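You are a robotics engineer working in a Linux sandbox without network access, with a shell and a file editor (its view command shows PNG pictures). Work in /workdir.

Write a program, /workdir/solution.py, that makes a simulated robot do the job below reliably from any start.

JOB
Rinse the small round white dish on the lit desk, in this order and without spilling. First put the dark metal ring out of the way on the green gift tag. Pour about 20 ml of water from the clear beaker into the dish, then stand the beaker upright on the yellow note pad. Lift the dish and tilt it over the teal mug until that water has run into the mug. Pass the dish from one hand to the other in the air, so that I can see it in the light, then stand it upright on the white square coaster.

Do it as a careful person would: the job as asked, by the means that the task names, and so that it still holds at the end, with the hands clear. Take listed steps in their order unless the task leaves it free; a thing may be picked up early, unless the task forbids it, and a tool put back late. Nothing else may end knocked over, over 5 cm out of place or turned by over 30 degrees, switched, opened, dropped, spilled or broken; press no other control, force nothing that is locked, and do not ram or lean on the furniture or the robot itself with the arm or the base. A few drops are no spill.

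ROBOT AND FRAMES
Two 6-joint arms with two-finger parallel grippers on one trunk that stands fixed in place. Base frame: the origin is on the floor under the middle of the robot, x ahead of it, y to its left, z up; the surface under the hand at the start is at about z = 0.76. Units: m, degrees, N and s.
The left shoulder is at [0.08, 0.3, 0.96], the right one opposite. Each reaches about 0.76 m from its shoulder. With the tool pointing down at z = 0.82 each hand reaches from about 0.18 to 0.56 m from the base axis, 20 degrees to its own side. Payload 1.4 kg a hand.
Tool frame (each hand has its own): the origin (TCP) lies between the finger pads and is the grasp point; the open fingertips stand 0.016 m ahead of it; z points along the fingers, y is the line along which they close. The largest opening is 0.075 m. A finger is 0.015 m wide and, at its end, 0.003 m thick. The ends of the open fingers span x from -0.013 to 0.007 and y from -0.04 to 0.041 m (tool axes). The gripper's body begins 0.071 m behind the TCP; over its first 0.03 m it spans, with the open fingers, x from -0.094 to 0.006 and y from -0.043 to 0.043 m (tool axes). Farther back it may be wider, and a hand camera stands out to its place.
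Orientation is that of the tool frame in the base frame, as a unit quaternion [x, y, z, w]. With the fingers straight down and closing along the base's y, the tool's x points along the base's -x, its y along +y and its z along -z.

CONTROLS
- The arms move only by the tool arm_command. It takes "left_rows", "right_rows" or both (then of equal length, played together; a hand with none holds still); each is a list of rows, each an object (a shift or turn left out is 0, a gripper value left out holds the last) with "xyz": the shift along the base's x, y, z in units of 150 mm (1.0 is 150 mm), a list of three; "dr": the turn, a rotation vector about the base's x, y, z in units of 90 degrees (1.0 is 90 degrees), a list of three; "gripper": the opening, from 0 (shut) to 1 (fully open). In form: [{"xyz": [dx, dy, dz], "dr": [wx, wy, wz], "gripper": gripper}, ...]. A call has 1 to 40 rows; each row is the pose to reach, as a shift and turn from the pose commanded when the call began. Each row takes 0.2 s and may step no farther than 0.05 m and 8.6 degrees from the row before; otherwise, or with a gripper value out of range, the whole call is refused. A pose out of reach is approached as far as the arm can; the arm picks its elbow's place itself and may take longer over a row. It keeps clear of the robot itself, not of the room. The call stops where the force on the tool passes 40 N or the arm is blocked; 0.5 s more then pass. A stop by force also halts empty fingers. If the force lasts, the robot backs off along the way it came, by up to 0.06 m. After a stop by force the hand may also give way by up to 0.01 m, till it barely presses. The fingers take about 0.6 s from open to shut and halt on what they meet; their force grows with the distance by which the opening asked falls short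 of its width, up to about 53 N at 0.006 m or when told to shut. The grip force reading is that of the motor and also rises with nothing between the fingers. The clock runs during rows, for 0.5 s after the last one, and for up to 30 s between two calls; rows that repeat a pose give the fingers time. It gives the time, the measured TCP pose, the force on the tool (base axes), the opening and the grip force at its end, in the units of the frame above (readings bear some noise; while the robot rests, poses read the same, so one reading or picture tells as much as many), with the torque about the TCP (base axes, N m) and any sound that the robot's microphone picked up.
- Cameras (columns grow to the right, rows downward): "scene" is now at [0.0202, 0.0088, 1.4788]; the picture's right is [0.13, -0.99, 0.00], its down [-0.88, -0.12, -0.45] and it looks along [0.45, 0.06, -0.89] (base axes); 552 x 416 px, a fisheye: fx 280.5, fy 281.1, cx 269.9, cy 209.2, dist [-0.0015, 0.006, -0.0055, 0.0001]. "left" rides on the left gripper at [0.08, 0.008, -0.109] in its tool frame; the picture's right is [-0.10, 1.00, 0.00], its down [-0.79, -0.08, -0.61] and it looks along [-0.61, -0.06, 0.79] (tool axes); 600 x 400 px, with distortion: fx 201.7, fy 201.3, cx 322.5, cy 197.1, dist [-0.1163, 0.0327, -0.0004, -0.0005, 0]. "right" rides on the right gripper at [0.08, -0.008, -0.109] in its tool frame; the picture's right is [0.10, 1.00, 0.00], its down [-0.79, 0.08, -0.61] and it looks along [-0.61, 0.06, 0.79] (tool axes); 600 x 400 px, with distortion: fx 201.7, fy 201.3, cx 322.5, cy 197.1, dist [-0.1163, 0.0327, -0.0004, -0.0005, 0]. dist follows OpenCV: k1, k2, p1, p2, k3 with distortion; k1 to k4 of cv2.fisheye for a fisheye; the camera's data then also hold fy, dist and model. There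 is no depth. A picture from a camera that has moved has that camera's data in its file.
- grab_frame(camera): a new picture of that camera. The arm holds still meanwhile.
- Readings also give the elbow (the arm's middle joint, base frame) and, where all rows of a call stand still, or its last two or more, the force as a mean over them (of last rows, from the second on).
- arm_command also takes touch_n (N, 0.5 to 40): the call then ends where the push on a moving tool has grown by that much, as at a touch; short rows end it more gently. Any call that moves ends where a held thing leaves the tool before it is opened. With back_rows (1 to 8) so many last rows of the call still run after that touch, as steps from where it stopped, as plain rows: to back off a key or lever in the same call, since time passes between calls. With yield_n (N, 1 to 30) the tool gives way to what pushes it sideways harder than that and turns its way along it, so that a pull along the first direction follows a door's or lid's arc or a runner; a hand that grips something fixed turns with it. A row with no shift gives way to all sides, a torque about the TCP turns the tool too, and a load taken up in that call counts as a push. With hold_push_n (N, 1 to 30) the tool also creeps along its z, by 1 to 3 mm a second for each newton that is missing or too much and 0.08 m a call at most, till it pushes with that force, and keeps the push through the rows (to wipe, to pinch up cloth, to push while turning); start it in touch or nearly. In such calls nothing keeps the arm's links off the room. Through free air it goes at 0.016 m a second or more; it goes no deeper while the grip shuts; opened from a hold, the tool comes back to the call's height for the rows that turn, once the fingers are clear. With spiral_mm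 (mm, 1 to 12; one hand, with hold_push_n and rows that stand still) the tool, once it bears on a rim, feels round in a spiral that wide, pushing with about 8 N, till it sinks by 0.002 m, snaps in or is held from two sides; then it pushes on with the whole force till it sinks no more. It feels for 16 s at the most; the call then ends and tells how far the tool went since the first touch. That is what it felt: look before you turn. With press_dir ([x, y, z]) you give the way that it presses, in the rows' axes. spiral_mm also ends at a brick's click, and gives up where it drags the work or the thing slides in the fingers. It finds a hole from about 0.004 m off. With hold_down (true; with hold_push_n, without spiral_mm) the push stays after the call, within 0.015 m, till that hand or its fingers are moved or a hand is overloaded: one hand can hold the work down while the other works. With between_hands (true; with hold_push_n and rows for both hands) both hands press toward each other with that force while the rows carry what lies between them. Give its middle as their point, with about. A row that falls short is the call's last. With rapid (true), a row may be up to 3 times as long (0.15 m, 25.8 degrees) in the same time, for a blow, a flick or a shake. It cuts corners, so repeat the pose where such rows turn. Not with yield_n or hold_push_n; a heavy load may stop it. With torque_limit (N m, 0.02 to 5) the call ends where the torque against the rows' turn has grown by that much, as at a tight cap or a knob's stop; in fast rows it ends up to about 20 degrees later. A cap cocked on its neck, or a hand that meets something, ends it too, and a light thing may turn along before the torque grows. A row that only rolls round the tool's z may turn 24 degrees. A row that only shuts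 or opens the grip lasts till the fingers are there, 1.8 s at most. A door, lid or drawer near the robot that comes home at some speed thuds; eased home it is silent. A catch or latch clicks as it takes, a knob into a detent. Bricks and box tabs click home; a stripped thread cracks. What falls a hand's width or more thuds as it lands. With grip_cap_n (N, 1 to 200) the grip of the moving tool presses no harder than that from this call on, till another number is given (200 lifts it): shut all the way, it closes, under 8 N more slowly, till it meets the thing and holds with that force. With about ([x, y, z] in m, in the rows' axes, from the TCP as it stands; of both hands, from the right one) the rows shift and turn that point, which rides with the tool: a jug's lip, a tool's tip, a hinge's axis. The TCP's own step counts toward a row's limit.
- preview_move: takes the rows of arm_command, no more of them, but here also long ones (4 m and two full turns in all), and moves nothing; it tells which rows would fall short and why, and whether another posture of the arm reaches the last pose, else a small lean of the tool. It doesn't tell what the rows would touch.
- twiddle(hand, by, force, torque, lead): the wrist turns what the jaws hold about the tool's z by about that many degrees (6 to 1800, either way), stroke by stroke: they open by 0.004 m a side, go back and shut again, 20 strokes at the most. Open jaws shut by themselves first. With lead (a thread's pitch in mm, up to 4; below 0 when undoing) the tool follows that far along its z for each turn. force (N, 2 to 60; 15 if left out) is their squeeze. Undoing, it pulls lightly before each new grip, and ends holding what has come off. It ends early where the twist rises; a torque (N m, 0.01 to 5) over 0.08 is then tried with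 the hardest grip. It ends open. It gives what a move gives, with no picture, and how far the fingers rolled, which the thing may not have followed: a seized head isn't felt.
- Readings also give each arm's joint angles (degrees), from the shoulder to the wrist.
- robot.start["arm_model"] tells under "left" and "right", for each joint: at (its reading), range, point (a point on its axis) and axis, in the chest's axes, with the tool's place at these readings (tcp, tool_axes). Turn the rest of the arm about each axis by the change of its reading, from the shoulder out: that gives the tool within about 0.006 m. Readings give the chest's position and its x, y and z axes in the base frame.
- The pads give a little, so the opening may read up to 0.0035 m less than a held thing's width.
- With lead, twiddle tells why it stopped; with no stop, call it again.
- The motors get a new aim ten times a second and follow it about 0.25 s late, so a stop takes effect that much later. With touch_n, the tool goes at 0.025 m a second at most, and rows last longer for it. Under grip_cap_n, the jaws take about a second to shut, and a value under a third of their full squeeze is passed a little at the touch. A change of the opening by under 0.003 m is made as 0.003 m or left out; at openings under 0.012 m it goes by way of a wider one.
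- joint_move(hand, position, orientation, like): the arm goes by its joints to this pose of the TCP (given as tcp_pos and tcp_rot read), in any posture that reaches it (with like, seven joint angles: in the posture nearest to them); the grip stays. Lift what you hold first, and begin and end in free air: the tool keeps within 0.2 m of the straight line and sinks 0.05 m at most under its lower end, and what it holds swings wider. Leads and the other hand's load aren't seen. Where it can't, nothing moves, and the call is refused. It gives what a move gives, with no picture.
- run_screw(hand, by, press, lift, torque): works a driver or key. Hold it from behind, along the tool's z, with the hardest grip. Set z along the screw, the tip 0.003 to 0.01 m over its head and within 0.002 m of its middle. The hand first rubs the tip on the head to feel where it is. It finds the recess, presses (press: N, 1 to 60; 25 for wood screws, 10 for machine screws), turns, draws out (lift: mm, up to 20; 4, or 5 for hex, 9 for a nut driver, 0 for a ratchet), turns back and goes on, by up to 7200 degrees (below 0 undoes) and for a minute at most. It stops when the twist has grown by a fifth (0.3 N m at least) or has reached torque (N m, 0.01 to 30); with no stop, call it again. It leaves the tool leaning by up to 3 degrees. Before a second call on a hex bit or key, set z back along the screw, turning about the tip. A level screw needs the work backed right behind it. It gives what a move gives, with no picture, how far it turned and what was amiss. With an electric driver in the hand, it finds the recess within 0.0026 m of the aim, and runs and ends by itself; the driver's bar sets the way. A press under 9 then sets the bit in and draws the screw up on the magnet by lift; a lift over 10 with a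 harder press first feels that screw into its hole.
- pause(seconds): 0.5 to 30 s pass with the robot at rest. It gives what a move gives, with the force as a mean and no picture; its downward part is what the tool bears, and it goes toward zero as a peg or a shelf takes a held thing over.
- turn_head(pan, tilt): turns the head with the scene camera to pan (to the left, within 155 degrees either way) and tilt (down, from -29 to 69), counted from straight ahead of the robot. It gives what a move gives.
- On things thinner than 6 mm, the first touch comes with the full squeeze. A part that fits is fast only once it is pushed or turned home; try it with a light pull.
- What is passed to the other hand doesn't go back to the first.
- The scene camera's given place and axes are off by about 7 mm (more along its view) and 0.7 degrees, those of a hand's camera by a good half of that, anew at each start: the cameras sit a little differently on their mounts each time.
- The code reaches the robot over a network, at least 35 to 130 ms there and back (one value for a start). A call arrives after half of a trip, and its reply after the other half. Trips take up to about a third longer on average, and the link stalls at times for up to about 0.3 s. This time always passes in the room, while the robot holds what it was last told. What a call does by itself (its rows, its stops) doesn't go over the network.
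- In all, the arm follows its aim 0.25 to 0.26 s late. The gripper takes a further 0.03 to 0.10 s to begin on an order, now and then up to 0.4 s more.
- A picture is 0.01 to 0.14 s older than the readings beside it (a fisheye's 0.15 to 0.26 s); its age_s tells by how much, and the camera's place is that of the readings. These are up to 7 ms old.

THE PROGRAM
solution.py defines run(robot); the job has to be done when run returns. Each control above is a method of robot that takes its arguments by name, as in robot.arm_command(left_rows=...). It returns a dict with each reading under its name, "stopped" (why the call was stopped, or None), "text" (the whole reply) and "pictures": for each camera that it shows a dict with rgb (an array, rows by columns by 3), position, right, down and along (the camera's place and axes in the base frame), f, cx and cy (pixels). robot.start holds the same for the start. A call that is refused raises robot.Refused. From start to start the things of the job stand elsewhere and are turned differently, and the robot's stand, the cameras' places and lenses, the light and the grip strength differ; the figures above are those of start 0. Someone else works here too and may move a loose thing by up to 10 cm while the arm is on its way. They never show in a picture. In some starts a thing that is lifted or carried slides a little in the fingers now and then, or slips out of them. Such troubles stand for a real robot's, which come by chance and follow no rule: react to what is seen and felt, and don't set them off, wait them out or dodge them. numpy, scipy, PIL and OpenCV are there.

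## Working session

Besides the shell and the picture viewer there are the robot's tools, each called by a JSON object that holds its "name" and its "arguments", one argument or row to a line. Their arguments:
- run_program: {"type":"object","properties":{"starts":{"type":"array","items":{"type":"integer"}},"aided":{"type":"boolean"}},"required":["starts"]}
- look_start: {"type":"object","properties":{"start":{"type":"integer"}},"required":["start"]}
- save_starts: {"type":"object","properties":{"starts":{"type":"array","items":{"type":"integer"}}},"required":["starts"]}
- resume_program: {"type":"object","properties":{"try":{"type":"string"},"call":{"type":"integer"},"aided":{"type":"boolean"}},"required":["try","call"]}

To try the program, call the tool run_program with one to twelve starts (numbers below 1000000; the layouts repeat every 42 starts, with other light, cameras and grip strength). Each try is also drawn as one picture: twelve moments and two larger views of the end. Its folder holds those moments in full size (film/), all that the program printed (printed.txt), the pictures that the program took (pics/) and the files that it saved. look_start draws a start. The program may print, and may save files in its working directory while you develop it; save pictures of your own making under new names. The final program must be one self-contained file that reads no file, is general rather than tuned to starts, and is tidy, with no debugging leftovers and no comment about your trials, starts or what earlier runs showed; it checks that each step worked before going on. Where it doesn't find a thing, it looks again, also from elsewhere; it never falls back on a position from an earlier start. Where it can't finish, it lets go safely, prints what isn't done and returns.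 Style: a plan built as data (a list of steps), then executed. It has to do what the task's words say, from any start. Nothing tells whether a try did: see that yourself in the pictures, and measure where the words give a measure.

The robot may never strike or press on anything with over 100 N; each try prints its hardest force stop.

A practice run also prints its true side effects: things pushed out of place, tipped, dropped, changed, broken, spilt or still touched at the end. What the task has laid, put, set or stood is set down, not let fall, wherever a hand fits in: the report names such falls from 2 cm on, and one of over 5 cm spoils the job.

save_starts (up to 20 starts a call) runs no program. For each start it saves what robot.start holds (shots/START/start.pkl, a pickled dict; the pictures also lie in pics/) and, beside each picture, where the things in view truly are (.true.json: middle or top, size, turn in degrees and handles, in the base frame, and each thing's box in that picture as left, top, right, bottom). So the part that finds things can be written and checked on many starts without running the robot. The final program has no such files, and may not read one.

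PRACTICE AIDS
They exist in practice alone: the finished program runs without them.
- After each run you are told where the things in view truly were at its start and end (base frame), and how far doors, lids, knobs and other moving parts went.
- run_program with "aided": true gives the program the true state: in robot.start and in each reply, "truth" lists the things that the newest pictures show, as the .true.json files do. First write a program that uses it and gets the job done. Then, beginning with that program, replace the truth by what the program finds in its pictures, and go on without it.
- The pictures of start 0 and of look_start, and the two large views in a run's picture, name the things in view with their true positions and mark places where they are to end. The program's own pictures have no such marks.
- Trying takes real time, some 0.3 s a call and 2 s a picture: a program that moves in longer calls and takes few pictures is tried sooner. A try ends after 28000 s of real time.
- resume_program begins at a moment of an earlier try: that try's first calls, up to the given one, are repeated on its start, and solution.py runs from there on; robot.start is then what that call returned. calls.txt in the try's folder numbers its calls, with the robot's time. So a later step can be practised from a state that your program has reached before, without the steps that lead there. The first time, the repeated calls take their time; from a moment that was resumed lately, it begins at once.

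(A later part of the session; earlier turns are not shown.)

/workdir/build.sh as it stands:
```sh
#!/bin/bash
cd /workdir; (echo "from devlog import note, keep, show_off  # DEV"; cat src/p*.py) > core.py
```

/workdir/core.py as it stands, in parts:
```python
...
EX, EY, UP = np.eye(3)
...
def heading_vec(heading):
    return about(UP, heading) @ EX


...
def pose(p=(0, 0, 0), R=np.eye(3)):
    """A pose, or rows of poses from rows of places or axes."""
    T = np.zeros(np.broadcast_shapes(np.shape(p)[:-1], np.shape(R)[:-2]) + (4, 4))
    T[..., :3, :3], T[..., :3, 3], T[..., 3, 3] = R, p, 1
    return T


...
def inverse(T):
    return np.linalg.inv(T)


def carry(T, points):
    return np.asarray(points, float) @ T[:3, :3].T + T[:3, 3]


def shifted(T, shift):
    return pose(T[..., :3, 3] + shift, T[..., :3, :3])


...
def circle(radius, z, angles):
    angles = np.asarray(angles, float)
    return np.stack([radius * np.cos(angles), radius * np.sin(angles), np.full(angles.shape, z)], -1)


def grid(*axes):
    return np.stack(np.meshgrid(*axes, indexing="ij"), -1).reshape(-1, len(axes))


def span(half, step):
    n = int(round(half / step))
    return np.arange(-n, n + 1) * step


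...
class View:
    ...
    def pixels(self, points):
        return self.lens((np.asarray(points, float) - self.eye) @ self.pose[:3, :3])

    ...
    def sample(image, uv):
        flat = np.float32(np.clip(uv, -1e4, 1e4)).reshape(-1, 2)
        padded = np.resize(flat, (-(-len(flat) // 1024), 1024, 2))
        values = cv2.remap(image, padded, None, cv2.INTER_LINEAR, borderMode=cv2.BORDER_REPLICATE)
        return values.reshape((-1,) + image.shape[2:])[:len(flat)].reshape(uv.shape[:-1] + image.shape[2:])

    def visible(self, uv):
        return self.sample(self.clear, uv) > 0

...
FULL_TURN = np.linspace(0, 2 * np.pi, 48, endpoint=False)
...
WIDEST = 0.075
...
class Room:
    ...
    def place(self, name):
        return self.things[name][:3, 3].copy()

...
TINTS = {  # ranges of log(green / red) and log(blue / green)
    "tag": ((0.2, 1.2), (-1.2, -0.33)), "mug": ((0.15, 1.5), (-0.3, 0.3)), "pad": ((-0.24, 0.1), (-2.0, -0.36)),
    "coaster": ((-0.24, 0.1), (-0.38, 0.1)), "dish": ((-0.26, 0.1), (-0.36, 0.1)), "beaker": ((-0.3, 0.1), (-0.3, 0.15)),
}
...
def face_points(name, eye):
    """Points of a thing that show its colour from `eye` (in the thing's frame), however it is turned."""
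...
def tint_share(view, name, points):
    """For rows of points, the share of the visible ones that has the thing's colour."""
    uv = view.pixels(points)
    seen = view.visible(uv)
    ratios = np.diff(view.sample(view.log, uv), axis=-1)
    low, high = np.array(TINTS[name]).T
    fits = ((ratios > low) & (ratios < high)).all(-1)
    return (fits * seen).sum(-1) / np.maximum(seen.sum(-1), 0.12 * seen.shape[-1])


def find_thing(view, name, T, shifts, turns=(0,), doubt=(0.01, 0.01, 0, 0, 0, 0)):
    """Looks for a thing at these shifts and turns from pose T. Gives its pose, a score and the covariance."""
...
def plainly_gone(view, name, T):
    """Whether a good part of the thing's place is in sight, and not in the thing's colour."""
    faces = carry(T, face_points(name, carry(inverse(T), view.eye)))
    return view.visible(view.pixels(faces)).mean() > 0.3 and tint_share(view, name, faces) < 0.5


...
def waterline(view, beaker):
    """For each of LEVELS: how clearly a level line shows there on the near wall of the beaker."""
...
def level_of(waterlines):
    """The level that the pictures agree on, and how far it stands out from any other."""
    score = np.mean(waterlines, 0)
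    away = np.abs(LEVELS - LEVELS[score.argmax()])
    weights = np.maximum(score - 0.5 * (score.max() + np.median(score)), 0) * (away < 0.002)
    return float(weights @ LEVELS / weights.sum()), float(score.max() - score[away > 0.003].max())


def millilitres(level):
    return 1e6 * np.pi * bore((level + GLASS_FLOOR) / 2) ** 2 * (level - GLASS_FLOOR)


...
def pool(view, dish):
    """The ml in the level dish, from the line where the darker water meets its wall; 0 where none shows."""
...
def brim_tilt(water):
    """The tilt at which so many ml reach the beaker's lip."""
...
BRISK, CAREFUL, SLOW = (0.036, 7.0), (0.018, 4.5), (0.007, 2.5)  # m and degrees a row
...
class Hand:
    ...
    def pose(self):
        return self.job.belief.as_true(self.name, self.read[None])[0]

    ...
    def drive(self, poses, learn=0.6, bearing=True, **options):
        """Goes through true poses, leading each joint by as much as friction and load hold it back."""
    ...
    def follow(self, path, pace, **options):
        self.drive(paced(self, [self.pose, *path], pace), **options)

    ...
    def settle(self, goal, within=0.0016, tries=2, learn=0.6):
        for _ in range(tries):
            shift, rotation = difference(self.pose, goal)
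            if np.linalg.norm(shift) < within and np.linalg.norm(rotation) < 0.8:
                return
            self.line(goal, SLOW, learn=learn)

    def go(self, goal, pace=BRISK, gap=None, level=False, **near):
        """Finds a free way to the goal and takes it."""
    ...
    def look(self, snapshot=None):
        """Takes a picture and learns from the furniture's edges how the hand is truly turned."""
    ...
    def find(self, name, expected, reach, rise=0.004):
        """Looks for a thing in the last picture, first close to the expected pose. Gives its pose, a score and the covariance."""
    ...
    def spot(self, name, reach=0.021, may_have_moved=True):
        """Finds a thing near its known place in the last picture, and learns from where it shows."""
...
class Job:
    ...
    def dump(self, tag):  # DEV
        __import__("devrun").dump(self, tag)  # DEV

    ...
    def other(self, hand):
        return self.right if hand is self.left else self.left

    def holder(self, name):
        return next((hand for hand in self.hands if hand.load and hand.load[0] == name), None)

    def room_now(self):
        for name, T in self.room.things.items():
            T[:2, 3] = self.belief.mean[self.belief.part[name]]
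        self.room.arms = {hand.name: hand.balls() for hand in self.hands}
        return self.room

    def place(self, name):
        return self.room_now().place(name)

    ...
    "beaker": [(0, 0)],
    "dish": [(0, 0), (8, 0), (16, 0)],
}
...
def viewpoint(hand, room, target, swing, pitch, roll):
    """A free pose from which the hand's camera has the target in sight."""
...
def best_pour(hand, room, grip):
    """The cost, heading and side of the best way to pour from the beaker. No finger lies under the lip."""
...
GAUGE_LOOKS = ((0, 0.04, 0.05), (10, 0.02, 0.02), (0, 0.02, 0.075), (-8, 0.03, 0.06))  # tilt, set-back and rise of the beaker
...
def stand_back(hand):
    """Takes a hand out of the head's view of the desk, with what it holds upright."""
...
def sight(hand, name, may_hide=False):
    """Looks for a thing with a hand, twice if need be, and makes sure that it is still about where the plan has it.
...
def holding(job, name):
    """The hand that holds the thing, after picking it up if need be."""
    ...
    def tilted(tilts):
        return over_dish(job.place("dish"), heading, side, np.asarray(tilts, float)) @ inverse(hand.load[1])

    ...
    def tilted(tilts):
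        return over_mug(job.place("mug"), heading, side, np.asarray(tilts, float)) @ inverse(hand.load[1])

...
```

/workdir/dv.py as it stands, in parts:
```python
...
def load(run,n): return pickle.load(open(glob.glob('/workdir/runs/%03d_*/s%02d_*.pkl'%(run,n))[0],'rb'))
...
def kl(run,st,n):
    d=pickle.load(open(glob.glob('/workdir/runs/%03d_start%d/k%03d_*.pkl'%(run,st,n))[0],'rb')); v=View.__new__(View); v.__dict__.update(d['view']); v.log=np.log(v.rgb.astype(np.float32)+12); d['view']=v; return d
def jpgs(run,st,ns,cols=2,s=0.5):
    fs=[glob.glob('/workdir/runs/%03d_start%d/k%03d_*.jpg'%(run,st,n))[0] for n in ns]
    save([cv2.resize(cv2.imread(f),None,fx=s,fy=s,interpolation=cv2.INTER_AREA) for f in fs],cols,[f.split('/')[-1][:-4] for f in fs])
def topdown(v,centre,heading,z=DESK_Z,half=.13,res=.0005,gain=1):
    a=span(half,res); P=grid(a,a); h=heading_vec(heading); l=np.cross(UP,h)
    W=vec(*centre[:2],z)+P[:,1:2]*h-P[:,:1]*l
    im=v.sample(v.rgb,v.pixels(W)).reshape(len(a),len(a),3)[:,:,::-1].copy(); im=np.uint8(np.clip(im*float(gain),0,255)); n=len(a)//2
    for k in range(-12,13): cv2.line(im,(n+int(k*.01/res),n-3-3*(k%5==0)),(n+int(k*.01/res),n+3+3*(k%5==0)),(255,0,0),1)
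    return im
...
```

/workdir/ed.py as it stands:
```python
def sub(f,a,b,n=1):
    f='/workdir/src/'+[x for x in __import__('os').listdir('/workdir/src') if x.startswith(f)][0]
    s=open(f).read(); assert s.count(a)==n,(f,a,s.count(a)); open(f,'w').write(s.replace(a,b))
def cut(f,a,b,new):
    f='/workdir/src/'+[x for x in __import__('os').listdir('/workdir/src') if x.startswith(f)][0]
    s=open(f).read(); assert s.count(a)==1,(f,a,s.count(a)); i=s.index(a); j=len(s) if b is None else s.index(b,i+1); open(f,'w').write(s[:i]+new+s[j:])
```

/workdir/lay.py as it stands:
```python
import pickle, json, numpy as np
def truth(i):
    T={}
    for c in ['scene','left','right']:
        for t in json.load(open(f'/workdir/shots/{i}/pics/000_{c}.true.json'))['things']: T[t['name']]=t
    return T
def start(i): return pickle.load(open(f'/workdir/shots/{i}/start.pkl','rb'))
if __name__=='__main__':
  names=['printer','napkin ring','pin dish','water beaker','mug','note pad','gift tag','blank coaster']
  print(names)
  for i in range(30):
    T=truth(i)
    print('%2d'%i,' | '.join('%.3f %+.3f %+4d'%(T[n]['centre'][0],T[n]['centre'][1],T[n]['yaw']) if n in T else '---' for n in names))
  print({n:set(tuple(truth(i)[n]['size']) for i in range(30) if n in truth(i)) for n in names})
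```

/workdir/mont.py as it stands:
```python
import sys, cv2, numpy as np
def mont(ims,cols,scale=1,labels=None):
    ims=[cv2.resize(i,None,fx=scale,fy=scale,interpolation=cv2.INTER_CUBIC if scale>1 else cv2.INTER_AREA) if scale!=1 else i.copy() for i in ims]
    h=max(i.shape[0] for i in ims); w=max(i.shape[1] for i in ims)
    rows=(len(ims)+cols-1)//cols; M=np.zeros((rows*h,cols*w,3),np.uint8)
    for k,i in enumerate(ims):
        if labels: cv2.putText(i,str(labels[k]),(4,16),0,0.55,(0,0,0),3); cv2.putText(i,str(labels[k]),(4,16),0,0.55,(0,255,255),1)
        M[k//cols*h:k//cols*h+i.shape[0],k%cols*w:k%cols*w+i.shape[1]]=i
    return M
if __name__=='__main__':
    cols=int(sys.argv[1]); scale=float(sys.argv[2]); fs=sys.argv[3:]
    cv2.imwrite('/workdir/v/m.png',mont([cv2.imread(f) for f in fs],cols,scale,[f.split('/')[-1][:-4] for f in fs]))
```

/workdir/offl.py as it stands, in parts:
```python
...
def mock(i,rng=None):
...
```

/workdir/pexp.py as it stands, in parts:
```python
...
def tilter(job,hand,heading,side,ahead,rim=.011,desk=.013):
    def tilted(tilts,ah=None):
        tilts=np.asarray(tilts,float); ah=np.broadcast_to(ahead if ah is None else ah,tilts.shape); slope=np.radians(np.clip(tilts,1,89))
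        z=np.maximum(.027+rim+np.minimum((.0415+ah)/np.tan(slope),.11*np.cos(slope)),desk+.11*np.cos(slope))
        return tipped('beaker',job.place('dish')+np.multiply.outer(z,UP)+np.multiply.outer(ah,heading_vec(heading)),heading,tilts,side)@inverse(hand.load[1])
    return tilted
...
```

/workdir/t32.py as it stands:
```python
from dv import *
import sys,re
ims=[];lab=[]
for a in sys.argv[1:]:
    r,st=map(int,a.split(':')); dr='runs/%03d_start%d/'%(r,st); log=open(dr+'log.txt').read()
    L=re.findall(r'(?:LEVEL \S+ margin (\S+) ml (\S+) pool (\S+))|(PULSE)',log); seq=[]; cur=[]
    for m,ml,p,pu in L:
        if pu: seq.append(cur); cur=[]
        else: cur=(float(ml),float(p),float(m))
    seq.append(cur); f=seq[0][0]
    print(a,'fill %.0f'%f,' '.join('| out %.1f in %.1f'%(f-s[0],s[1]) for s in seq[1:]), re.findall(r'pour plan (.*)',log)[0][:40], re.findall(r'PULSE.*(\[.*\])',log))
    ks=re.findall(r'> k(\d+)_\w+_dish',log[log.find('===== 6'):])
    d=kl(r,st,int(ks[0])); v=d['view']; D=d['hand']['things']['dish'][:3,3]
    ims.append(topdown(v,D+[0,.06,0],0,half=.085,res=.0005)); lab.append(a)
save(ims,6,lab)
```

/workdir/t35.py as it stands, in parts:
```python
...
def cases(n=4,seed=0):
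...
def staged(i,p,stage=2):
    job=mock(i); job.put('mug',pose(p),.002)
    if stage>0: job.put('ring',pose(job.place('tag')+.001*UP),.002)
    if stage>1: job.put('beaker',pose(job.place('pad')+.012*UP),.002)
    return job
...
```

```bash
cd /workdir && python - <<'E'
from ed import *
sub('p8','''    "dish": [(0, 0), (8, 0), (16, 0)],''','''    "dish": [(0, 0), *itertools.product((8, 16, 24), range(0, 360, 60))],''')
E
./build.sh; cat > t38.py <<'E'
from t35 import *
core.note=lambda *a:L.append(a)
part=int(sys.argv[1]); cs=cases(4,seed=int(sys.argv[2]))[part::2]
for i,p in cs:
    out='%2d %s'%(i,(p-mock(i).room.corner)[:2].round(3)); t=time.time()
    for stage,pl,tag in((0,plan_ring,'ring'),(1,plan_beaker,'beaker'),(2,plan_dish,'dish')):
        job=staged(i,p,stage); L=[]
        try:
            h,g=pl(job)
            if tag=='dish': c=float([a[0] for a in L if a[0].startswith('plan dish total')][0].split()[-1])
            else: c=min(sum(map(float,[x for x in a if isinstance(x,str)][-1].split())) for a in L if a[0]=='plan '+tag)
            out+=' | %s %-5s %5.1f'%(tag,h.name,c)
        except Setback as e: out+=' | %s FAIL'%tag
    print(out,'%.0fs'%(time.time()-t),flush=True)
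E
(OMP_NUM_THREADS=1 nohup python t38.py 0 1 > v/mc0.txt 2>&1 &) ; (OMP_NUM_THREADS=1 nohup python t38.py 1 1 > v/mc1.txt 2>&1 &); cat dv.py | head -60
```

```text
from core import *
import core, pickle, glob, json
from mont import mont
from lay import start, truth
np.set_printoptions(precision=4,suppress=True,linewidth=200)
NAMES={'ring':'napkin ring','dish':'pin dish','beaker':'water beaker','mug':'mug','tag':'gift tag','pad':'note pad','coaster':'blank coaster'}
def tpose(t): return pose([t['centre'][0],t['centre'][1],t['foot_top_z'][0]],turn(UP*t['yaw']))
def nominal_mount(h):
    s=1 if h=='left' else -1
    A=np.array([[-.0975*s,.9952,0],[0,0,0],[-.609,-.0597*s,.791]]); A[1]=np.cross(A[2],A[0])
    return pose([.08,.008*s,-.1091],Rotation.from_matrix(A.T).as_matrix())
def calib(pics,h,gap=.075):
    vs=[View(p) for p in pics]
    for v in vs: v.pose=nominal_mount(h)
    o=finger_outlines(h,gap); G=grid(*[span(.012,.0015)]*3); sc=sum(search_outline(v,o,np.eye(4),G) for v in vs)
    T,q,_=fit_outline(vs,lambda e:o,pose(G[sc.argmax()]),[.004]*3+[.3]*3); return inverse(T)@nominal_mount(h),q
def show(v,items,s=2,crop=None,gamma=False,mask=False):
    im=v.rgb[:,:,::-1].copy()
    if gamma: im=np.uint8(np.sqrt(im/255)*255)
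    if mask: im[v.clear==0]=im[v.clear==0]*[.6,.6,.6]+[70,0,0]
    x0,y0=0,0
    if crop is not None: x0,y0,w,h=[int(c) for c in crop]; x0=min(max(x0,0),im.shape[1]-w); y0=min(max(y0,0),im.shape[0]-h); im=im[y0:y0+h,x0:x0+w]
    b=cv2.resize(im,None,fx=s,fy=s,interpolation=cv2.INTER_CUBIC)
    for it in items:
        n,T=it[:2]; col=it[2] if len(it)>2 else (255,0,255)
        for o in (outlines_of(n,carry(inverse(T),v.eye)) if isinstance(n,str) else n):
            for u in o.drawn(v,T)[0]: cv2.circle(b,tuple(np.int32(np.clip(((u-[x0,y0])+.5)*s*8,-1e5,1e5))),8,col,-1,cv2.LINE_AA,3)
    return b
def save(ims,cols,labels=None): cv2.imwrite('/workdir/v/m.png',mont(ims,cols,1,labels))
def load(run,n): return pickle.load(open(glob.glob('/workdir/runs/%03d_*/s%02d_*.pkl'%(run,n))[0],'rb'))
def kload(run,n):
    d=pickle.load(open(glob.glob('/workdir/runs/%03d_*/k%03d_*.pkl'%(run,n))[0],'rb')); v=View.__new__(View); v.__dict__.update(d['view']); v.log=np.log(v.rgb.astype(np.float32)+12); d['view']=v; return d
def zoom(v,c,w,h,s,flip=True,stretch=None,items=()):
    im=show(v,items,s,(c[0]-w//2,c[1]-h//2,w,h))
    if stretch: lo,hi=stretch; im=np.uint8(np.clip((im.astype(float)-lo)*255/(hi-lo),0,255))
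    return im[::-1,::-1].copy() if flip else im
def kl(run,st,n):
    d=pickle.load(open(glob.glob('/workdir/runs/%03d_start%d/k%03d_*.pkl'%(run,st,n))[0],'rb')); v=View.__new__(View); v.__dict__.update(d['view']); v.log=np.log(v.rgb.astype(np.float32)+12); d['view']=v; return d
def jpgs(run,st,ns,cols=2,s=0.5):
    fs=[glob.glob('/workdir/runs/%03d_start%d/k%03d_*.jpg'%(run,st,n))[0] for n in ns]
    save([cv2.resize(cv2.imread(f),None,fx=s,fy=s,interpolation=cv2.INTER_AREA) for f in fs],cols,[f.split('/')[-1][:-4] for f in fs])
def topdown(v,centre,heading,z=DESK_Z,half=.13,res=.0005,gain=1):
    a=span(half,res); P=grid(a,a); h=heading_vec(heading); l=np.cross(UP,h)
    W=vec(*centre[:2],z)+P[:,1:2]*h-P[:,:1]*l
    im=v.sample(v.rgb,v.pixels(W)).reshape(len(a),len(a),3)[:,:,::-1].copy(); im=np.uint8(np.clip(im*float(gain),0,255)); n=len(a)//2
    for k in range(-12,13): cv2.line(im,(n+int(k*.01/res),n-3-3*(k%5==0)),(n+int(k*.01/res),n+3+3*(k%5==0)),(255,0,0),1)
    return im
def plot(curves,x,w=1000,h=220,lo=0,hi=1.6,title=''):
    im=np.full((h,w,3),255,np.uint8); cols=[(200,0,0),(0,150,0),(0,0,220),(0,150,200),(200,0,200),(100,100,100),(0,0,0),(200,200,0)]
    X=(x-x[0])/(x[-1]-x[0])*(w-1)
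    for t in np.arange(np.ceil(x[0]/10)*10,x[-1],10): u=int((t-x[0])/(x[-1]-x[0])*(w-1)); cv2.line(im,(u,0),(u,h),(220,220,220)); cv2.putText(im,'%d'%t,(u,h-3),0,.35,(0,0,0))
    for i,(l,c) in enumerate(curves):
        cv2.polylines(im,[np.int32(np.c_[X,h-(c-lo)/(hi-lo)*h])],False,cols[i%8],1,cv2.LINE_AA); cv2.putText(im,l,(5,26+12*i),0,.38,cols[i%8])
    cv2.putText(im,title,(5,12),0,.45,(0,0,0)); return im
```

```bash
cd /workdir && python - <<'E'
from dv import *
jpgs(32,85,[51,59,63,65],2,0.5)
E
```

```text
(no output)
```

View /workdir/v/m.png

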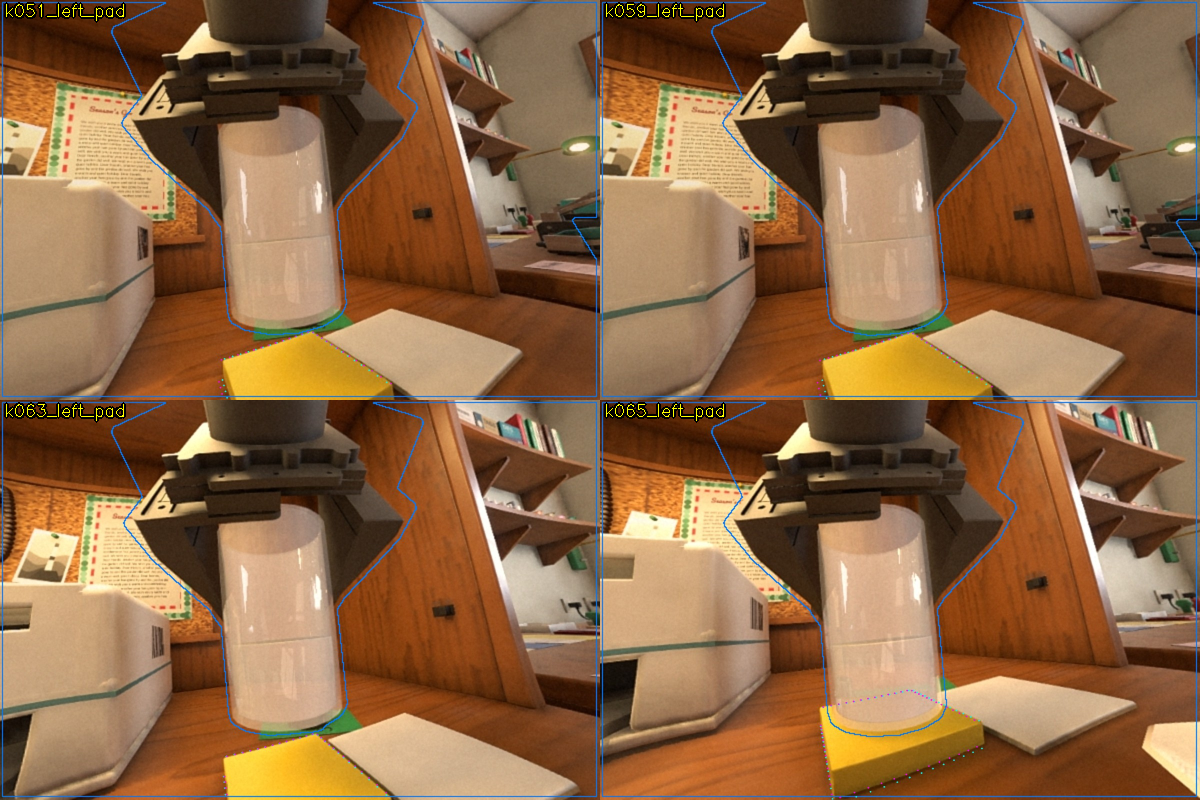

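```bash
cd /workdir && sed -n 1,110p src/p2*.py; cat devlog.py
```

```text
# ----------------------------------------------------------------------------
# Pictures and the fitting of outlines
# ----------------------------------------------------------------------------

SHADES = {  # weights of log red, green and blue that make a thing stand out against wood
    "white": (0.0, 0.0, 1.0),
    "pale": (-1.0, 0.0, 1.0),
    "yellow": (-0.35, 1.25, -0.25),
    "green": (-1.0, 1.0, 0.0),
    "dark": (-1.0, 0.0, 0.0),
}


class View:
    """A picture with its lens and the best known pose of its camera."""

    def __init__(self, picture):
        self.rgb = np.ascontiguousarray(picture["rgb"][:, :, :3])
        self.focal = vec(picture["f"], picture.get("fy", picture["f"]))
        self.middle = vec(picture["cx"], picture["cy"])
        self.dist = np.asarray(picture["dist"], float)
        self.fisheye = picture["model"] == "fisheye"
        axes = np.array([picture["right"], picture["down"], picture["along"]], float).T
        self.pose = pose(picture["position"], Rotation.from_matrix(axes).as_matrix())
        self.log = np.log(self.rgb.astype(np.float32) + 12)
        self.clear = np.zeros(self.rgb.shape[:2], np.uint8)
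        self.clear[3:-3, 3:-3] = 1
        self._shades = {}

    @property
    def eye(self):
        return self.pose[:3, 3]

    def lens(self, q):
        """Pixels of points that are given in the camera's axes."""
        d = self.dist
        if self.fisheye:
            r = np.hypot(q[..., 0], q[..., 1]) + 1e-12
            theta = np.arctan2(r, q[..., 2])
            t = theta ** 2
            xy = q[..., :2] * (theta * (1 + t * (d[0] + t * (d[1] + t * (d[2] + t * d[3])))) / r)[..., None]
        else:
            depth = np.maximum(q[..., 2], 0.25 * np.linalg.norm(q, axis=-1) + 1e-9)
            a, b = q[..., 0] / depth, q[..., 1] / depth
            t = a * a + b * b
            k = 1 + t * (d[0] + t * (d[1] + t * d[4]))
            xy = np.stack([a * k + 2 * d[2] * a * b + d[3] * (t + 2 * a * a),
                           b * k + 2 * d[3] * a * b + d[2] * (t + 2 * b * b)], -1)
        return self.middle + self.focal * xy

    def pixels(self, points):
        return self.lens((np.asarray(points, float) - self.eye) @ self.pose[:3, :3])

    def shade(self, name):
        if name not in self._shades:
            self._shades[name] = cv2.GaussianBlur(self.log @ np.float32(SHADES[name]), (0, 0), 0.6)
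        return self._shades[name]

    @staticmethod
    def sample(image, uv):
        flat = np.float32(np.clip(uv, -1e4, 1e4)).reshape(-1, 2)
        padded = np.resize(flat, (-(-len(flat) // 1024), 1024, 2))
        values = cv2.remap(image, padded, None, cv2.INTER_LINEAR, borderMode=cv2.BORDER_REPLICATE)
        return values.reshape((-1,) + image.shape[2:])[:len(flat)].reshape(uv.shape[:-1] + image.shape[2:])

    def visible(self, uv):
        return self.sample(self.clear, uv) > 0

    def hide(self, points, margin=3):
        """Marks the hull of these points as covered."""
        hull = cv2.convexHull(np.int32(np.clip(self.pixels(points), -2000, 2000)))
        cv2.fillConvexPoly(self.clear, hull, 0)
        cv2.polylines(self.clear, [hull], True, 0, 2 * margin + 1)

    def hide_balls(self, middles, radii):
        for middle, radius in zip(middles, radii):
            if (middle - self.eye) @ self.pose[:3, 2] > radius:
                self.hide(middle + circle(radius, 0, np.arange(8) * np.pi / 4) @ self.pose[:3, :3].T, 1)

    def copy(self):
        other = copy.copy(self)
        other.clear = self.clear.copy()
        return other

    def straight_edges(self):
        """For each straight edge: the normal of its plane of sight (camera axes) and its length."""
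        size, f = vec(860, 580), self.focal[0]
        rays = np.c_[(grid(np.arange(size[1]), np.arange(size[0]))[:, ::-1] - size / 2) / f, np.ones(int(size.prod()))]
        uv = self.lens(rays).reshape(int(size[1]), int(size[0]), 2).astype(np.float32)
        grey = np.uint8(255 * np.sqrt(cv2.cvtColor(self.rgb, cv2.COLOR_RGB2GRAY) / 255.0))
        flat = cv2.remap(grey, uv, None, cv2.INTER_CUBIC, borderMode=cv2.BORDER_REPLICATE)
        found = cv2.createLineSegmentDetector().detect(flat)[0]
        ends = np.zeros((0, 2, 2)) if found is None else found.reshape(-1, 2, 2).astype(float)
        rays = np.concatenate([(ends - size / 2) / f, np.ones((len(ends), 2, 1))], -1)
        normals = np.cross(unit(rays[:, 0]), unit(rays[:, 1]))
        lengths = np.linalg.norm(normals, axis=1) * f
        keep = lengths > 12
        if keep.any():
            keep &= self.visible(self.lens(rays.mean(1)))
        return unit(normals[keep]), lengths[keep]

    def room_turn(self, doubt):
        """The turn that makes the furniture's edges run along the base's axes, and how sure it is."""
        normals, lengths = self.straight_edges()
        if len(lengths) < 8:
            return np.eye(3), np.eye(3) * doubt ** 2
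        normals = normals @ self.pose[:3, :3].T
        noise = np.hypot(np.radians(0.25), 0.25 / lengths)
import numpy as np, cv2, pickle, os, time
np.set_printoptions(precision=4,suppress=True,linewidth=220)
class D: f=None; n=0; quiet=False; job=None; t0=time.time()
def note(*a):
    if D.quiet: return
    if D.f is None: D.f=open('log.txt','w')
    print(*a,file=D.f,flush=True)
def show_off(A,B):
    import core
    s,r=core.difference(B,A); return (s*1000).round(1),r.round(1)
def keep(tag,view,items,hand=None,extra=None):
    if D.quiet: return
    import core
    D.n+=1; name='k%03d_%s'%(D.n,tag); im=view.rgb[:,:,::-1].copy(); s=2
    e=cv2.morphologyEx(view.clear,cv2.MORPH_GRADIENT,np.ones((2,2),np.uint8))>0; im[e]=(255,120,0)
    b=cv2.resize(im,None,fx=s,fy=s,interpolation=cv2.INTER_CUBIC)
    for it in items:
        n,T=it[:2]; col=it[2] if len(it)>2 else (255,0,255)
        for o in (core.outlines_of(n,core.carry(core.inverse(T),view.eye)) if isinstance(n,str) else n):
            for u in o.drawn(view,T)[0]: cv2.circle(b,tuple(int(c) for c in np.clip((u+.5)*s*8,-1e5,1e5)),9,col,-1,cv2.LINE_AA,3)
    if hand is not None: b=b[::-1,::-1]
    cv2.imwrite(name+'.jpg',b,[cv2.IMWRITE_JPEG_QUALITY,90])
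    v=view.copy(); v._shades={}; v.log=None
    pickle.dump(dict(view=v.__dict__,items=[i[:2] for i in items if isinstance(i[0],str)],extra=extra,hand=None if hand is None else dict(name=hand.name,pose=hand.pose,mount=hand.mount,gap=hand.gap,load=hand.load,things=dict(hand.job.room.things))),open(name+'.pkl','wb'))
    note('  >',name)
```

```bash
cd /workdir && cat > t39.py <<'E'
from dv import *
import collections,os
R=collections.defaultdict(list)
for d in sorted(glob.glob('runs/02[68]_*')+glob.glob('runs/03[12]_*')):
    r,st=int(d[5:8]),int(d.split('start')[1])
    for f in sorted(glob.glob(d+'/k*.pkl')):
        b=os.path.basename(f)[:-4].split('_')
        if b[1]=='scene': cam='scene'
        elif len(b)==3 and b[2] in TINTS: cam='hand'
        else: continue
        k=kl(r,st,int(b[0][1:])); v=k['view']
        for n,T in (k['items'] if cam=='scene' else k['items'][1:]):
            if n not in TINTS: continue
            uv=v.pixels(carry(T,face_points(n,carry(inverse(T),v.eye)))); s=v.visible(uv)
            if s.mean()<.25: continue
            R[cam,n].append((*np.median(np.diff(v.sample(v.log,uv),axis=-1)[s],0),r,st,int(b[0][1:])))
for k in sorted(R):
    a=np.array(R[k]); print(k,len(a),TINTS[k[1]],'g/r',np.percentile(a[:,0],[0,1,5,50,95,99,100]).round(2),'b/g',np.percentile(a[:,1],[0,1,5,50,95,99,100]).round(2))
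pickle.dump(dict(R),open('v/tints.pkl','wb'))
E
python t39.py; cat v/mc0.txt v/mc1.txt
```

```text
('hand', 'beaker') 121 ((-0.3, 0.1), (-0.3, 0.15)) g/r [-0.19 -0.19 -0.18 -0.14 -0.09 -0.03 -0.02] b/g [-0.23 -0.22 -0.19 -0.13 -0.07 -0.04 -0.03]
('hand', 'coaster') 72 ((-0.24, 0.1), (-0.38, 0.1)) g/r [-0.28 -0.26 -0.19 -0.13 -0.05 -0.01 -0.01] b/g [-0.31 -0.31 -0.3  -0.22 -0.08 -0.04 -0.04]
('hand', 'dish') 917 ((-0.26, 0.1), (-0.36, 0.1)) g/r [-0.27 -0.18 -0.15 -0.08 -0.    0.01  0.05] b/g [-0.31 -0.29 -0.26 -0.18 -0.09 -0.05 -0.  ]
('hand', 'mug') 76 ((0.15, 1.5), (-0.3, 0.3)) g/r [0.33 0.35 0.39 0.61 0.87 0.9  0.94] b/g [-0.31 -0.3  -0.25 -0.13  0.05  0.06  0.07]
('hand', 'pad') 49 ((-0.24, 0.1), (-2.0, -0.36)) g/r [-0.28 -0.28 -0.28 -0.2  -0.11 -0.09 -0.08] b/g [-1.37 -1.37 -1.36 -1.24 -1.07 -0.96 -0.91]
('hand', 'tag') 75 ((0.2, 1.2), (-1.2, -0.33)) g/r [0.26 0.29 0.36 0.54 0.65 0.68 0.68] b/g [-0.67 -0.67 -0.64 -0.56 -0.46 -0.44 -0.43]
('scene', 'beaker') 548 ((-0.3, 0.1), (-0.3, 0.15)) g/r [-0.17 -0.17 -0.15 -0.12 -0.08 -0.02 -0.01] b/g [-0.28 -0.26 -0.24 -0.15 -0.1  -0.07 -0.07]
('scene', 'coaster') 616 ((-0.24, 0.1), (-0.38, 0.1)) g/r [-0.18 -0.17 -0.17 -0.12 -0.02 -0.   -0.  ] b/g [-0.32 -0.31 -0.28 -0.24 -0.19 -0.17 -0.15]
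('scene', 'dish') 536 ((-0.26, 0.1), (-0.36, 0.1)) g/r [-0.17 -0.16 -0.14 -0.07 -0.   -0.    0.01] b/g [-0.28 -0.25 -0.24 -0.19 -0.11 -0.03 -0.  ]
('scene', 'mug') 637 ((0.15, 1.5), (-0.3, 0.3)) g/r [-0.44  0.43  0.48  0.63  0.72  0.76  0.77] b/g [-0.52 -0.23 -0.17 -0.09 -0.04 -0.01  0.06]
('scene', 'pad') 563 ((-0.24, 0.1), (-2.0, -0.36)) g/r [-0.22 -0.19 -0.14 -0.1  -0.    0.    0.  ] b/g [-1.37 -1.28 -0.92 -0.54 -0.19 -0.15 -0.13]
('scene', 'tag') 625 ((0.2, 1.2), (-1.2, -0.33)) g/r [-0.13 -0.12 -0.08  0.27  0.52  0.55  0.57] b/g [-0.71 -0.7  -0.67 -0.61 -0.23 -0.13 -0.11]
 0 [0.147 0.042] | ring left    1.8 | beaker left    1.7 | dish right   3.0 7s
 0 [0.151 0.081] | ring left    1.8 | beaker left    1.8 | dish right   3.0 10s
 1 [0.105 0.075] | ring left    2.4 | beaker left    1.5 | dish left    2.9 11s
 1 [0.13  0.067] | ring left    2.4 | beaker left    1.5 | dish left    2.9 11s
 0 [0.133 0.046] | ring left    1.8 | beaker left    1.8 | dish right   2.8 8s
 0 [0.149 0.057] | ring left    1.8 | beaker left    1.8 | dish right   2.8 9s
 1 [0.113 0.046] | ring left    2.4 | beaker left    1.5 | dish left    2.7 8s
 1 [0.116 0.045] | ring left    2.4 | beaker left    1.5 | dish left    2.8 8s
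 2 [0.1  0.11] | ring left    1.2 | beaker left    2.5 | dish left    4.1 12s
```

```bash
cd /workdir && cat > t40.py <<'E'
from dv import *
import os
W=[]
for d in sorted(glob.glob('runs/02[68]_*')+glob.glob('runs/03[12]_*')):
    r,st=int(d[5:8]),int(d.split('start')[1]); w=[]
    for f in sorted(glob.glob(d+'/k*_dish.pkl'))[:6]:
        k=kl(r,st,int(os.path.basename(f)[1:4])); v=k['view']; T=k['items'][1][1]
        uv=v.pixels(carry(pose(T[:3,3]),circle(.075,0,FULL_TURN))); s=v.visible(uv)
        if s.mean()>.3: w.append(np.median(np.diff(v.sample(v.log,uv),axis=-1)[s],0))
    if w: W+=w
W=np.array(W); print(np.percentile(W,[0,5,50,90,95,99,100],axis=0).round(2).T)
E
python t40.py
```

```text
[[-0.57 -0.51 -0.45 -0.34 -0.33 -0.3  -0.28]
 [-0.72 -0.65 -0.54 -0.47 -0.46 -0.44 -0.38]]
```

```bash
cd /workdir && python - <<'E'
from ed import *
sub('p5','''    low, high = np.array(TINTS[name]).T
    fits = ((ratios > low) & (ratios < high)).all(-1)''','''    low, high = np.array(TINTS[name]).T
    slack = 0.0 if view.fisheye else 0.08  # a hand's camera shows stronger casts
    fits = ((ratios > low - slack) & (ratios < high + slack)).all(-1)''')
E
./build.sh; python - <<'E'
from dv import *
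import collections
print(collections.Counter((start(i)['pictures']['scene']['model'],start(i)['pictures']['left']['model']) for i in range(30)))
for n in (51,53,57,59,63,65):
    k=kl(32,85,n); v=k['view']; T=k['items'][0][1]
    f,s,c=find_thing(v,'pad',T,grid(span(.006,.0015),span(.006,.0015),span(.004,.004)),(-4,0,4),(.008,.008,.008,0,0,3)); print(n,round(s,2),((f-T)[:3,3]*1000).round(1),plainly_gone(v,'pad',T))
E
grep -E "spot (left|right) (coaster|dish)|set down" runs/032_start102/log.txt | tail -5
```

```text
Counter({('fisheye', 'radial'): 30})
51 0.88 [ 7.6 -5.1 -4. ] False
53 0.91 [ 7.5 -5.  -3.9] False
57 0.94 [ 2.1 -1.4 -1.2] False
59 0.89 [ 7.4 -4.9 -3.8] False
63 0.96 [ 1.1 -1.1 -0.5] False
65 0.87 [ 3.4 -0.1 -0.8] False
spot left dish score 0.76 off [ 0.6 -0.7 -0.5] sd [0.5 0.7 0.3]
set down dish [-0.015 -0.001  0.004] 0.0 (array([[34.6585, 71.8543, 47.8259, 14.235 , 91.5968, 63.1456]]), array([17.8259]))
spot left coaster score 1.00 off [ 0.5 -1.1 -2.4] sd [0.4 0.2 0.3]
spot left coaster score 1.00 off [ 0.7  0.1 -0.3] sd [0.5 0.2 0.3]
spot left dish score 0.86 off [-4.2  1.2  0.6] sd [0.6 0.3 0.5]
```

```bash
cd /workdir && python t32.py 32:84 32:85 32:88 32:90 32:91 32:93 32:94 32:95 32:97 32:98 32:102 32:110 | cut -c1-150
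```

```text
32:84 fill 146 | out 9.5 in 8.8 | out 20.5 in 20.1 left -60.0 50.0 ['[5.2 5.7 6.3]', '[5.5 6.  6.5]']
32:85 fill 132 | out 13.0 in 11.2 | out 20.8 in 21.1 left -70.0 50.0 ['[5.2 5.7 6.3]', '[5.2 5.8]']
32:88 fill 126 | out 7.5 in 11.2 | out 21.0 in 20.1 left -70.0 50.0 ['[5.2 5.7 6.3]', '[5.4 5.9 6.5]']
32:90 fill 124 | out 14.4 in 15.1 | out 20.0 in 21.7 left -50.00000000000001 50.0000000000000 ['[5.2 5.7 6.3]', '[3.7 4.1]']
32:91 fill 114 | out 12.3 in 11.6 | out 23.9 in 22.2 left -70.0 49.99999999999999 ['[5.2 5.7 6.3]', '[5.3 5.9]']
32:93 fill 159 | out 15.9 in 15.6 | out 21.0 in 20.1 left -50.0 50.00000000000001 ['[5.2 5.8 6.3]', '[3.  3.3]']
32:94 fill 147 | out 11.5 in 11.2 | out 21.8 in 21.7 left -70.0 49.99999999999999 ['[5.2 5.7 6.3]', '[5.6 6.2]']
32:95 fill 118 | out 12.3 in 12.0 | out 21.6 in 21.7 left -60.0 50.0 ['[5.2 5.7 6.3]', '[5.2 5.8]']
32:97 fill 160 | out 10.5 in 12.0 | out 21.4 in 22.2 left -60.0 50.0 ['[5.2 5.8 6.3]', '[5.7 6.3]']
32:98 fill 130 | out 11.6 in 10.8 | out 21.2 in 21.1 left -60.00000000000001 50.0 ['[5.2 5.7 6.3]', '[5.7 6.4]']
32:102 fill 127 | out 12.0 in 10.8 | out 20.4 in 20.1 left -60.00000000000001 49.9999999999999 ['[5.2 5.7 6.3]', '[5.6 6.2]']
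32:110 fill 149 | out 14.2 in 10.4 | out 21.0 in 19.0 left -59.99999999999999 50.0 ['[5.2 5.7 6.3]', '[5.1 5.7]']
```

View /workdir/v/m.png

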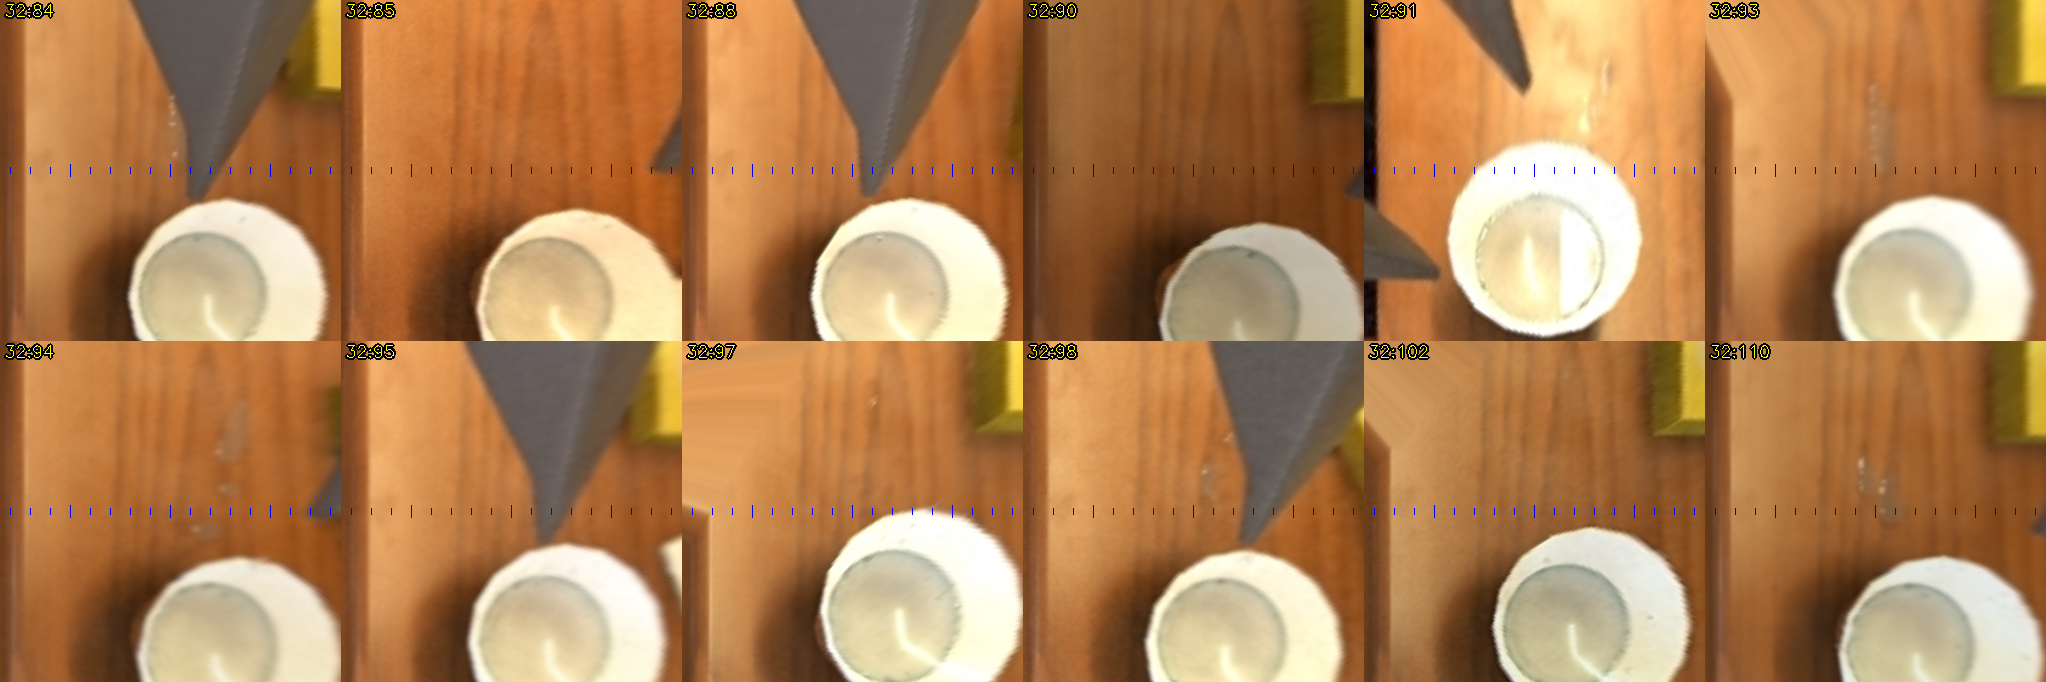

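```bash
cd /workdir && cat > pexp2.py <<'E'
import pickle, numpy as np, core, devrun, cv2
from core import *
from devlog import note, keep
from dv import topdown
from pexp import tilter, load
def gauge(job,hand,tilted,heading):
    W=[]
    for tilt,back,rise in GAUGE_LOOKS[:2]:
        hand.go(shifted(tilted(tilt),rise*UP-back*heading_vec(heading)),CAREFUL,level=True); sight(hand,'dish',True); W.append(waterline(hand.view,hand.held))
        if not tilt: dish,score,_=hand.find('dish',job.room.things['dish'],.003); p=pool(hand.view,dish)
    return millilitres(level_of(W)[0]),p
def prepare(robot,state):
    job=load(robot,state); hand=holding(job,'beaker'); hand.look(); cost,heading,side=best_pour(hand,job.room_now(),inverse(hand.load[1]))
    job.x=heading,side,gauge(job,hand,tilter(job,hand,heading,side,0),heading)[0]; devrun.dump(job,'gauged'); return job
def trial(job,dips,ahead=0,back=(8,CAREFUL),rim=.011,desk=.013,**opt):
    hand=job.holder('beaker'); heading,side,water=job.x; tilted=tilter(job,hand,heading,side,ahead,rim,desk); out=[]; w=water
    for profile in dips:
        brim=brim_tilt(w)
        hand.follow(tilted(np.linspace(10,brim-6,9)),CAREFUL); sight(hand,'dish',True); hand.settle(tilted(brim-6),.002)
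        hand.drive(tilted(np.maximum(brim+np.array(profile,float),5)),learn=0,**opt)
        if brim+profile[-1]>10: hand.follow(tilted(np.linspace(brim+profile[-1],10,8)),CAREFUL)
        w,p=gauge(job,hand,tilted,heading); out.append('%.1f/%.1f'%(water-w,p))
    stand_back(hand)
    o=job.other(hand); D=job.place('dish'); o.go(viewpoint(o,job.room_now(),D+.03*UP-.05*heading_vec(heading),0,72,0),gap=WIDEST); o.look(); o.spot('dish')
    a=topdown(o.view,D+[0,.05,0],0,gain=1.2,half=.1)
    cv2.putText(a,' '.join(out)+' of %.0f ah %s'%(water,ahead),(5,15),0,.45,(255,255,255),1)
    for i,pr in enumerate(dips): cv2.putText(a,str(np.round(pr,1).tolist()).replace(',',''),(5,30+13*i),0,.4,(255,255,255),1)
    cv2.imwrite('top.png',a); print(out)
E
cat > solution.py <<'E'
import sys; sys.path.insert(0,'/workdir')
from pexp2 import *
def run(robot):
    job=prepare(robot,'/workdir/runs/032_start94/state_3.pkl')
    trial(job,[[0,5.2,5.7,6.3,-1.7,-9,-13],[0,5.6,6.2,-1.8,-9,-13]])
E
grep "== state 3" runs/032_start94/log.txt; cat v/mc0.txt v/mc1.txt | wc -l; cat v/mc0.txt v/mc1.txt | awk '/FAIL/ || $(NF-1)>7 || $(NF-5)>6 || $(NF-9)>6'
```

```text
== state 3 after call 44 real 96s
23
 2 [0.152 0.13 ] | ring left    1.5 | beaker left    1.8 | dish right   8.2 35s
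 2 [0.168 0.12 ] | ring left    1.6 | beaker left    1.8 | dish right   8.9 29s
```

{"name": "resume_program", "arguments": {
  "try": "032_start94",
  "call": 44
}}

```text
start 94: the program ran to its end; ended at 157 s after 39 calls; force stops 0; side effects: beaker is still touched; picture: runs/033_start94/film.png
truly, at the start (base frame, m): napkin ring middle [0.47, -0.02, 0.773], turned -90.0 degrees; gift tag middle [0.676, 0.054, 0.761], turned 160.0 degrees; water beaker middle [0.466, 0.072, 0.815], turned -94.0 degrees; pin dish middle [0.47, -0.02, 0.773], turned -90.0 degrees; note pad middle [0.588, 0.073, 0.766], turned -83.0 degrees; mug middle [0.456, -0.161, 0.807], turned 57.0 degrees; blank coaster middle [0.635, -0.109, 0.762], turned -63.0 degrees; copy paper stack middle [0.587, 0.31, 0.776], turned -90.0 degrees; bookplate middle [0.55, -0.45, 0.761], turned -94.0 degrees; desk light switch middle [0.638, -0.208, 0.866], slid to 0.012 (shut 0.0, open 0.012); printer power button middle [0.68, 0.445, 0.912], slid to -0.0 (shut 0.0, open 0.002); stapler head middle [0.518, -0.59, 0.808], turned to -0.0 degrees (shut 0.0, open 12.0); desk top drawer middle [0.597, 0.173, 0.663], slid to 0.0 (shut 0.0, open 0.368); stapler middle [0.52, -0.59, 0.78], turned -90.0 degrees; folded glasses middle [0.48, 0.61, 0.781], turned -140.0 degrees; printer middle [0.661, 0.31, 0.834], turned -90.0 degrees
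truly, at the end (base frame, m): napkin ring middle [0.678, 0.053, 0.77], turned -145.0 degrees; gift tag middle [0.676, 0.054, 0.761], turned 160.0 degrees; water beaker middle [0.451, 0.272, 0.929], turned -70.0 degrees; pin dish middle [0.47, -0.019, 0.773], turned -90.0 degrees; note pad middle [0.588, 0.073, 0.766], turned -83.0 degrees; mug middle [0.456, -0.161, 0.807], turned 57.0 degrees; blank coaster middle [0.635, -0.109, 0.762], turned -63.0 degrees; copy paper stack middle [0.587, 0.31, 0.776], turned -90.0 degrees; desk light switch middle [0.638, -0.208, 0.866], slid to 0.012 (shut 0.0, open 0.012); printer middle [0.661, 0.31, 0.834], turned -90.0 degrees; desk top drawer middle [0.597, 0.173, 0.663], slid to 0.0 (shut 0.0, open 0.368); printer toner lid middle [0.808, 0.31, 0.914], turned to -0.0 degrees (shut 0.0, open 80.0); folded glasses middle [0.48, 0.61, 0.781], turned -140.0 degrees; packing tape roll middle [0.63, 0.315, 1.317], turned -90.0 degrees; card case middle [0.67, 0.24, 1.311], turned -90.0 degrees
truly, parts that move: desk light switch slides from 0 (shut) to 12 (open) mm: 12 at the start, 12 to 12 on the way, 12 at the end; printer power button slides from 0 (shut) to 2 (open) mm: -0 at the start, -0 to -0 on the way, -0 at the end; stapler head turns from 0 (shut) to 12 (open) degrees: -0 at the start, -0 to -0 on the way, -0 at the end; desk top drawer slides from 0 (shut) to 368 (open) mm: 0 at the start, 0 to 0 on the way, 0 at the end; computer power button slides from 0 (shut) to 2 (open) mm: -0 at the start, -0 to -0 on the way, -0 at the end; hole punch lever turns from 0 (shut) to 32 (open) degrees: -0 at the start, -0 to -0 on the way, -0 at the end; desk middle drawer slides from 0 (shut) to 368 (open) mm: 0 at the start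, 0 to 0 on the way, 0 at the end; printer toner lid turns from 0 (shut) to 80 (open) degrees: -0 at the start, -0 to -0 on the way, -0 at the end
['12.4/12.0', '22.3/21.7']
```

```bash
cd /workdir && grep "== state" runs/033_start94/log.txt; wc -l runs/033_start94/calls.txt; cat > variant.sh <<'E'
#!/bin/bash
cat > /workdir/solution.py <<F
import sys; sys.path.insert(0,'/workdir')
from pexp2 import *
def run(robot):
    job=load(robot,'/workdir/runs/$1/state_gauged.pkl')
    trial(job,$2)
F
E
chmod +x variant.sh; ./variant.sh 033_start94 "[[-1.5,6.7,7.2,-1,-9,-17],[-1.5,6.7,7.2,-1,-9,-17]]"
```

```text
== state gauged after call 59 real 76s
83 runs/033_start94/calls.txt
```

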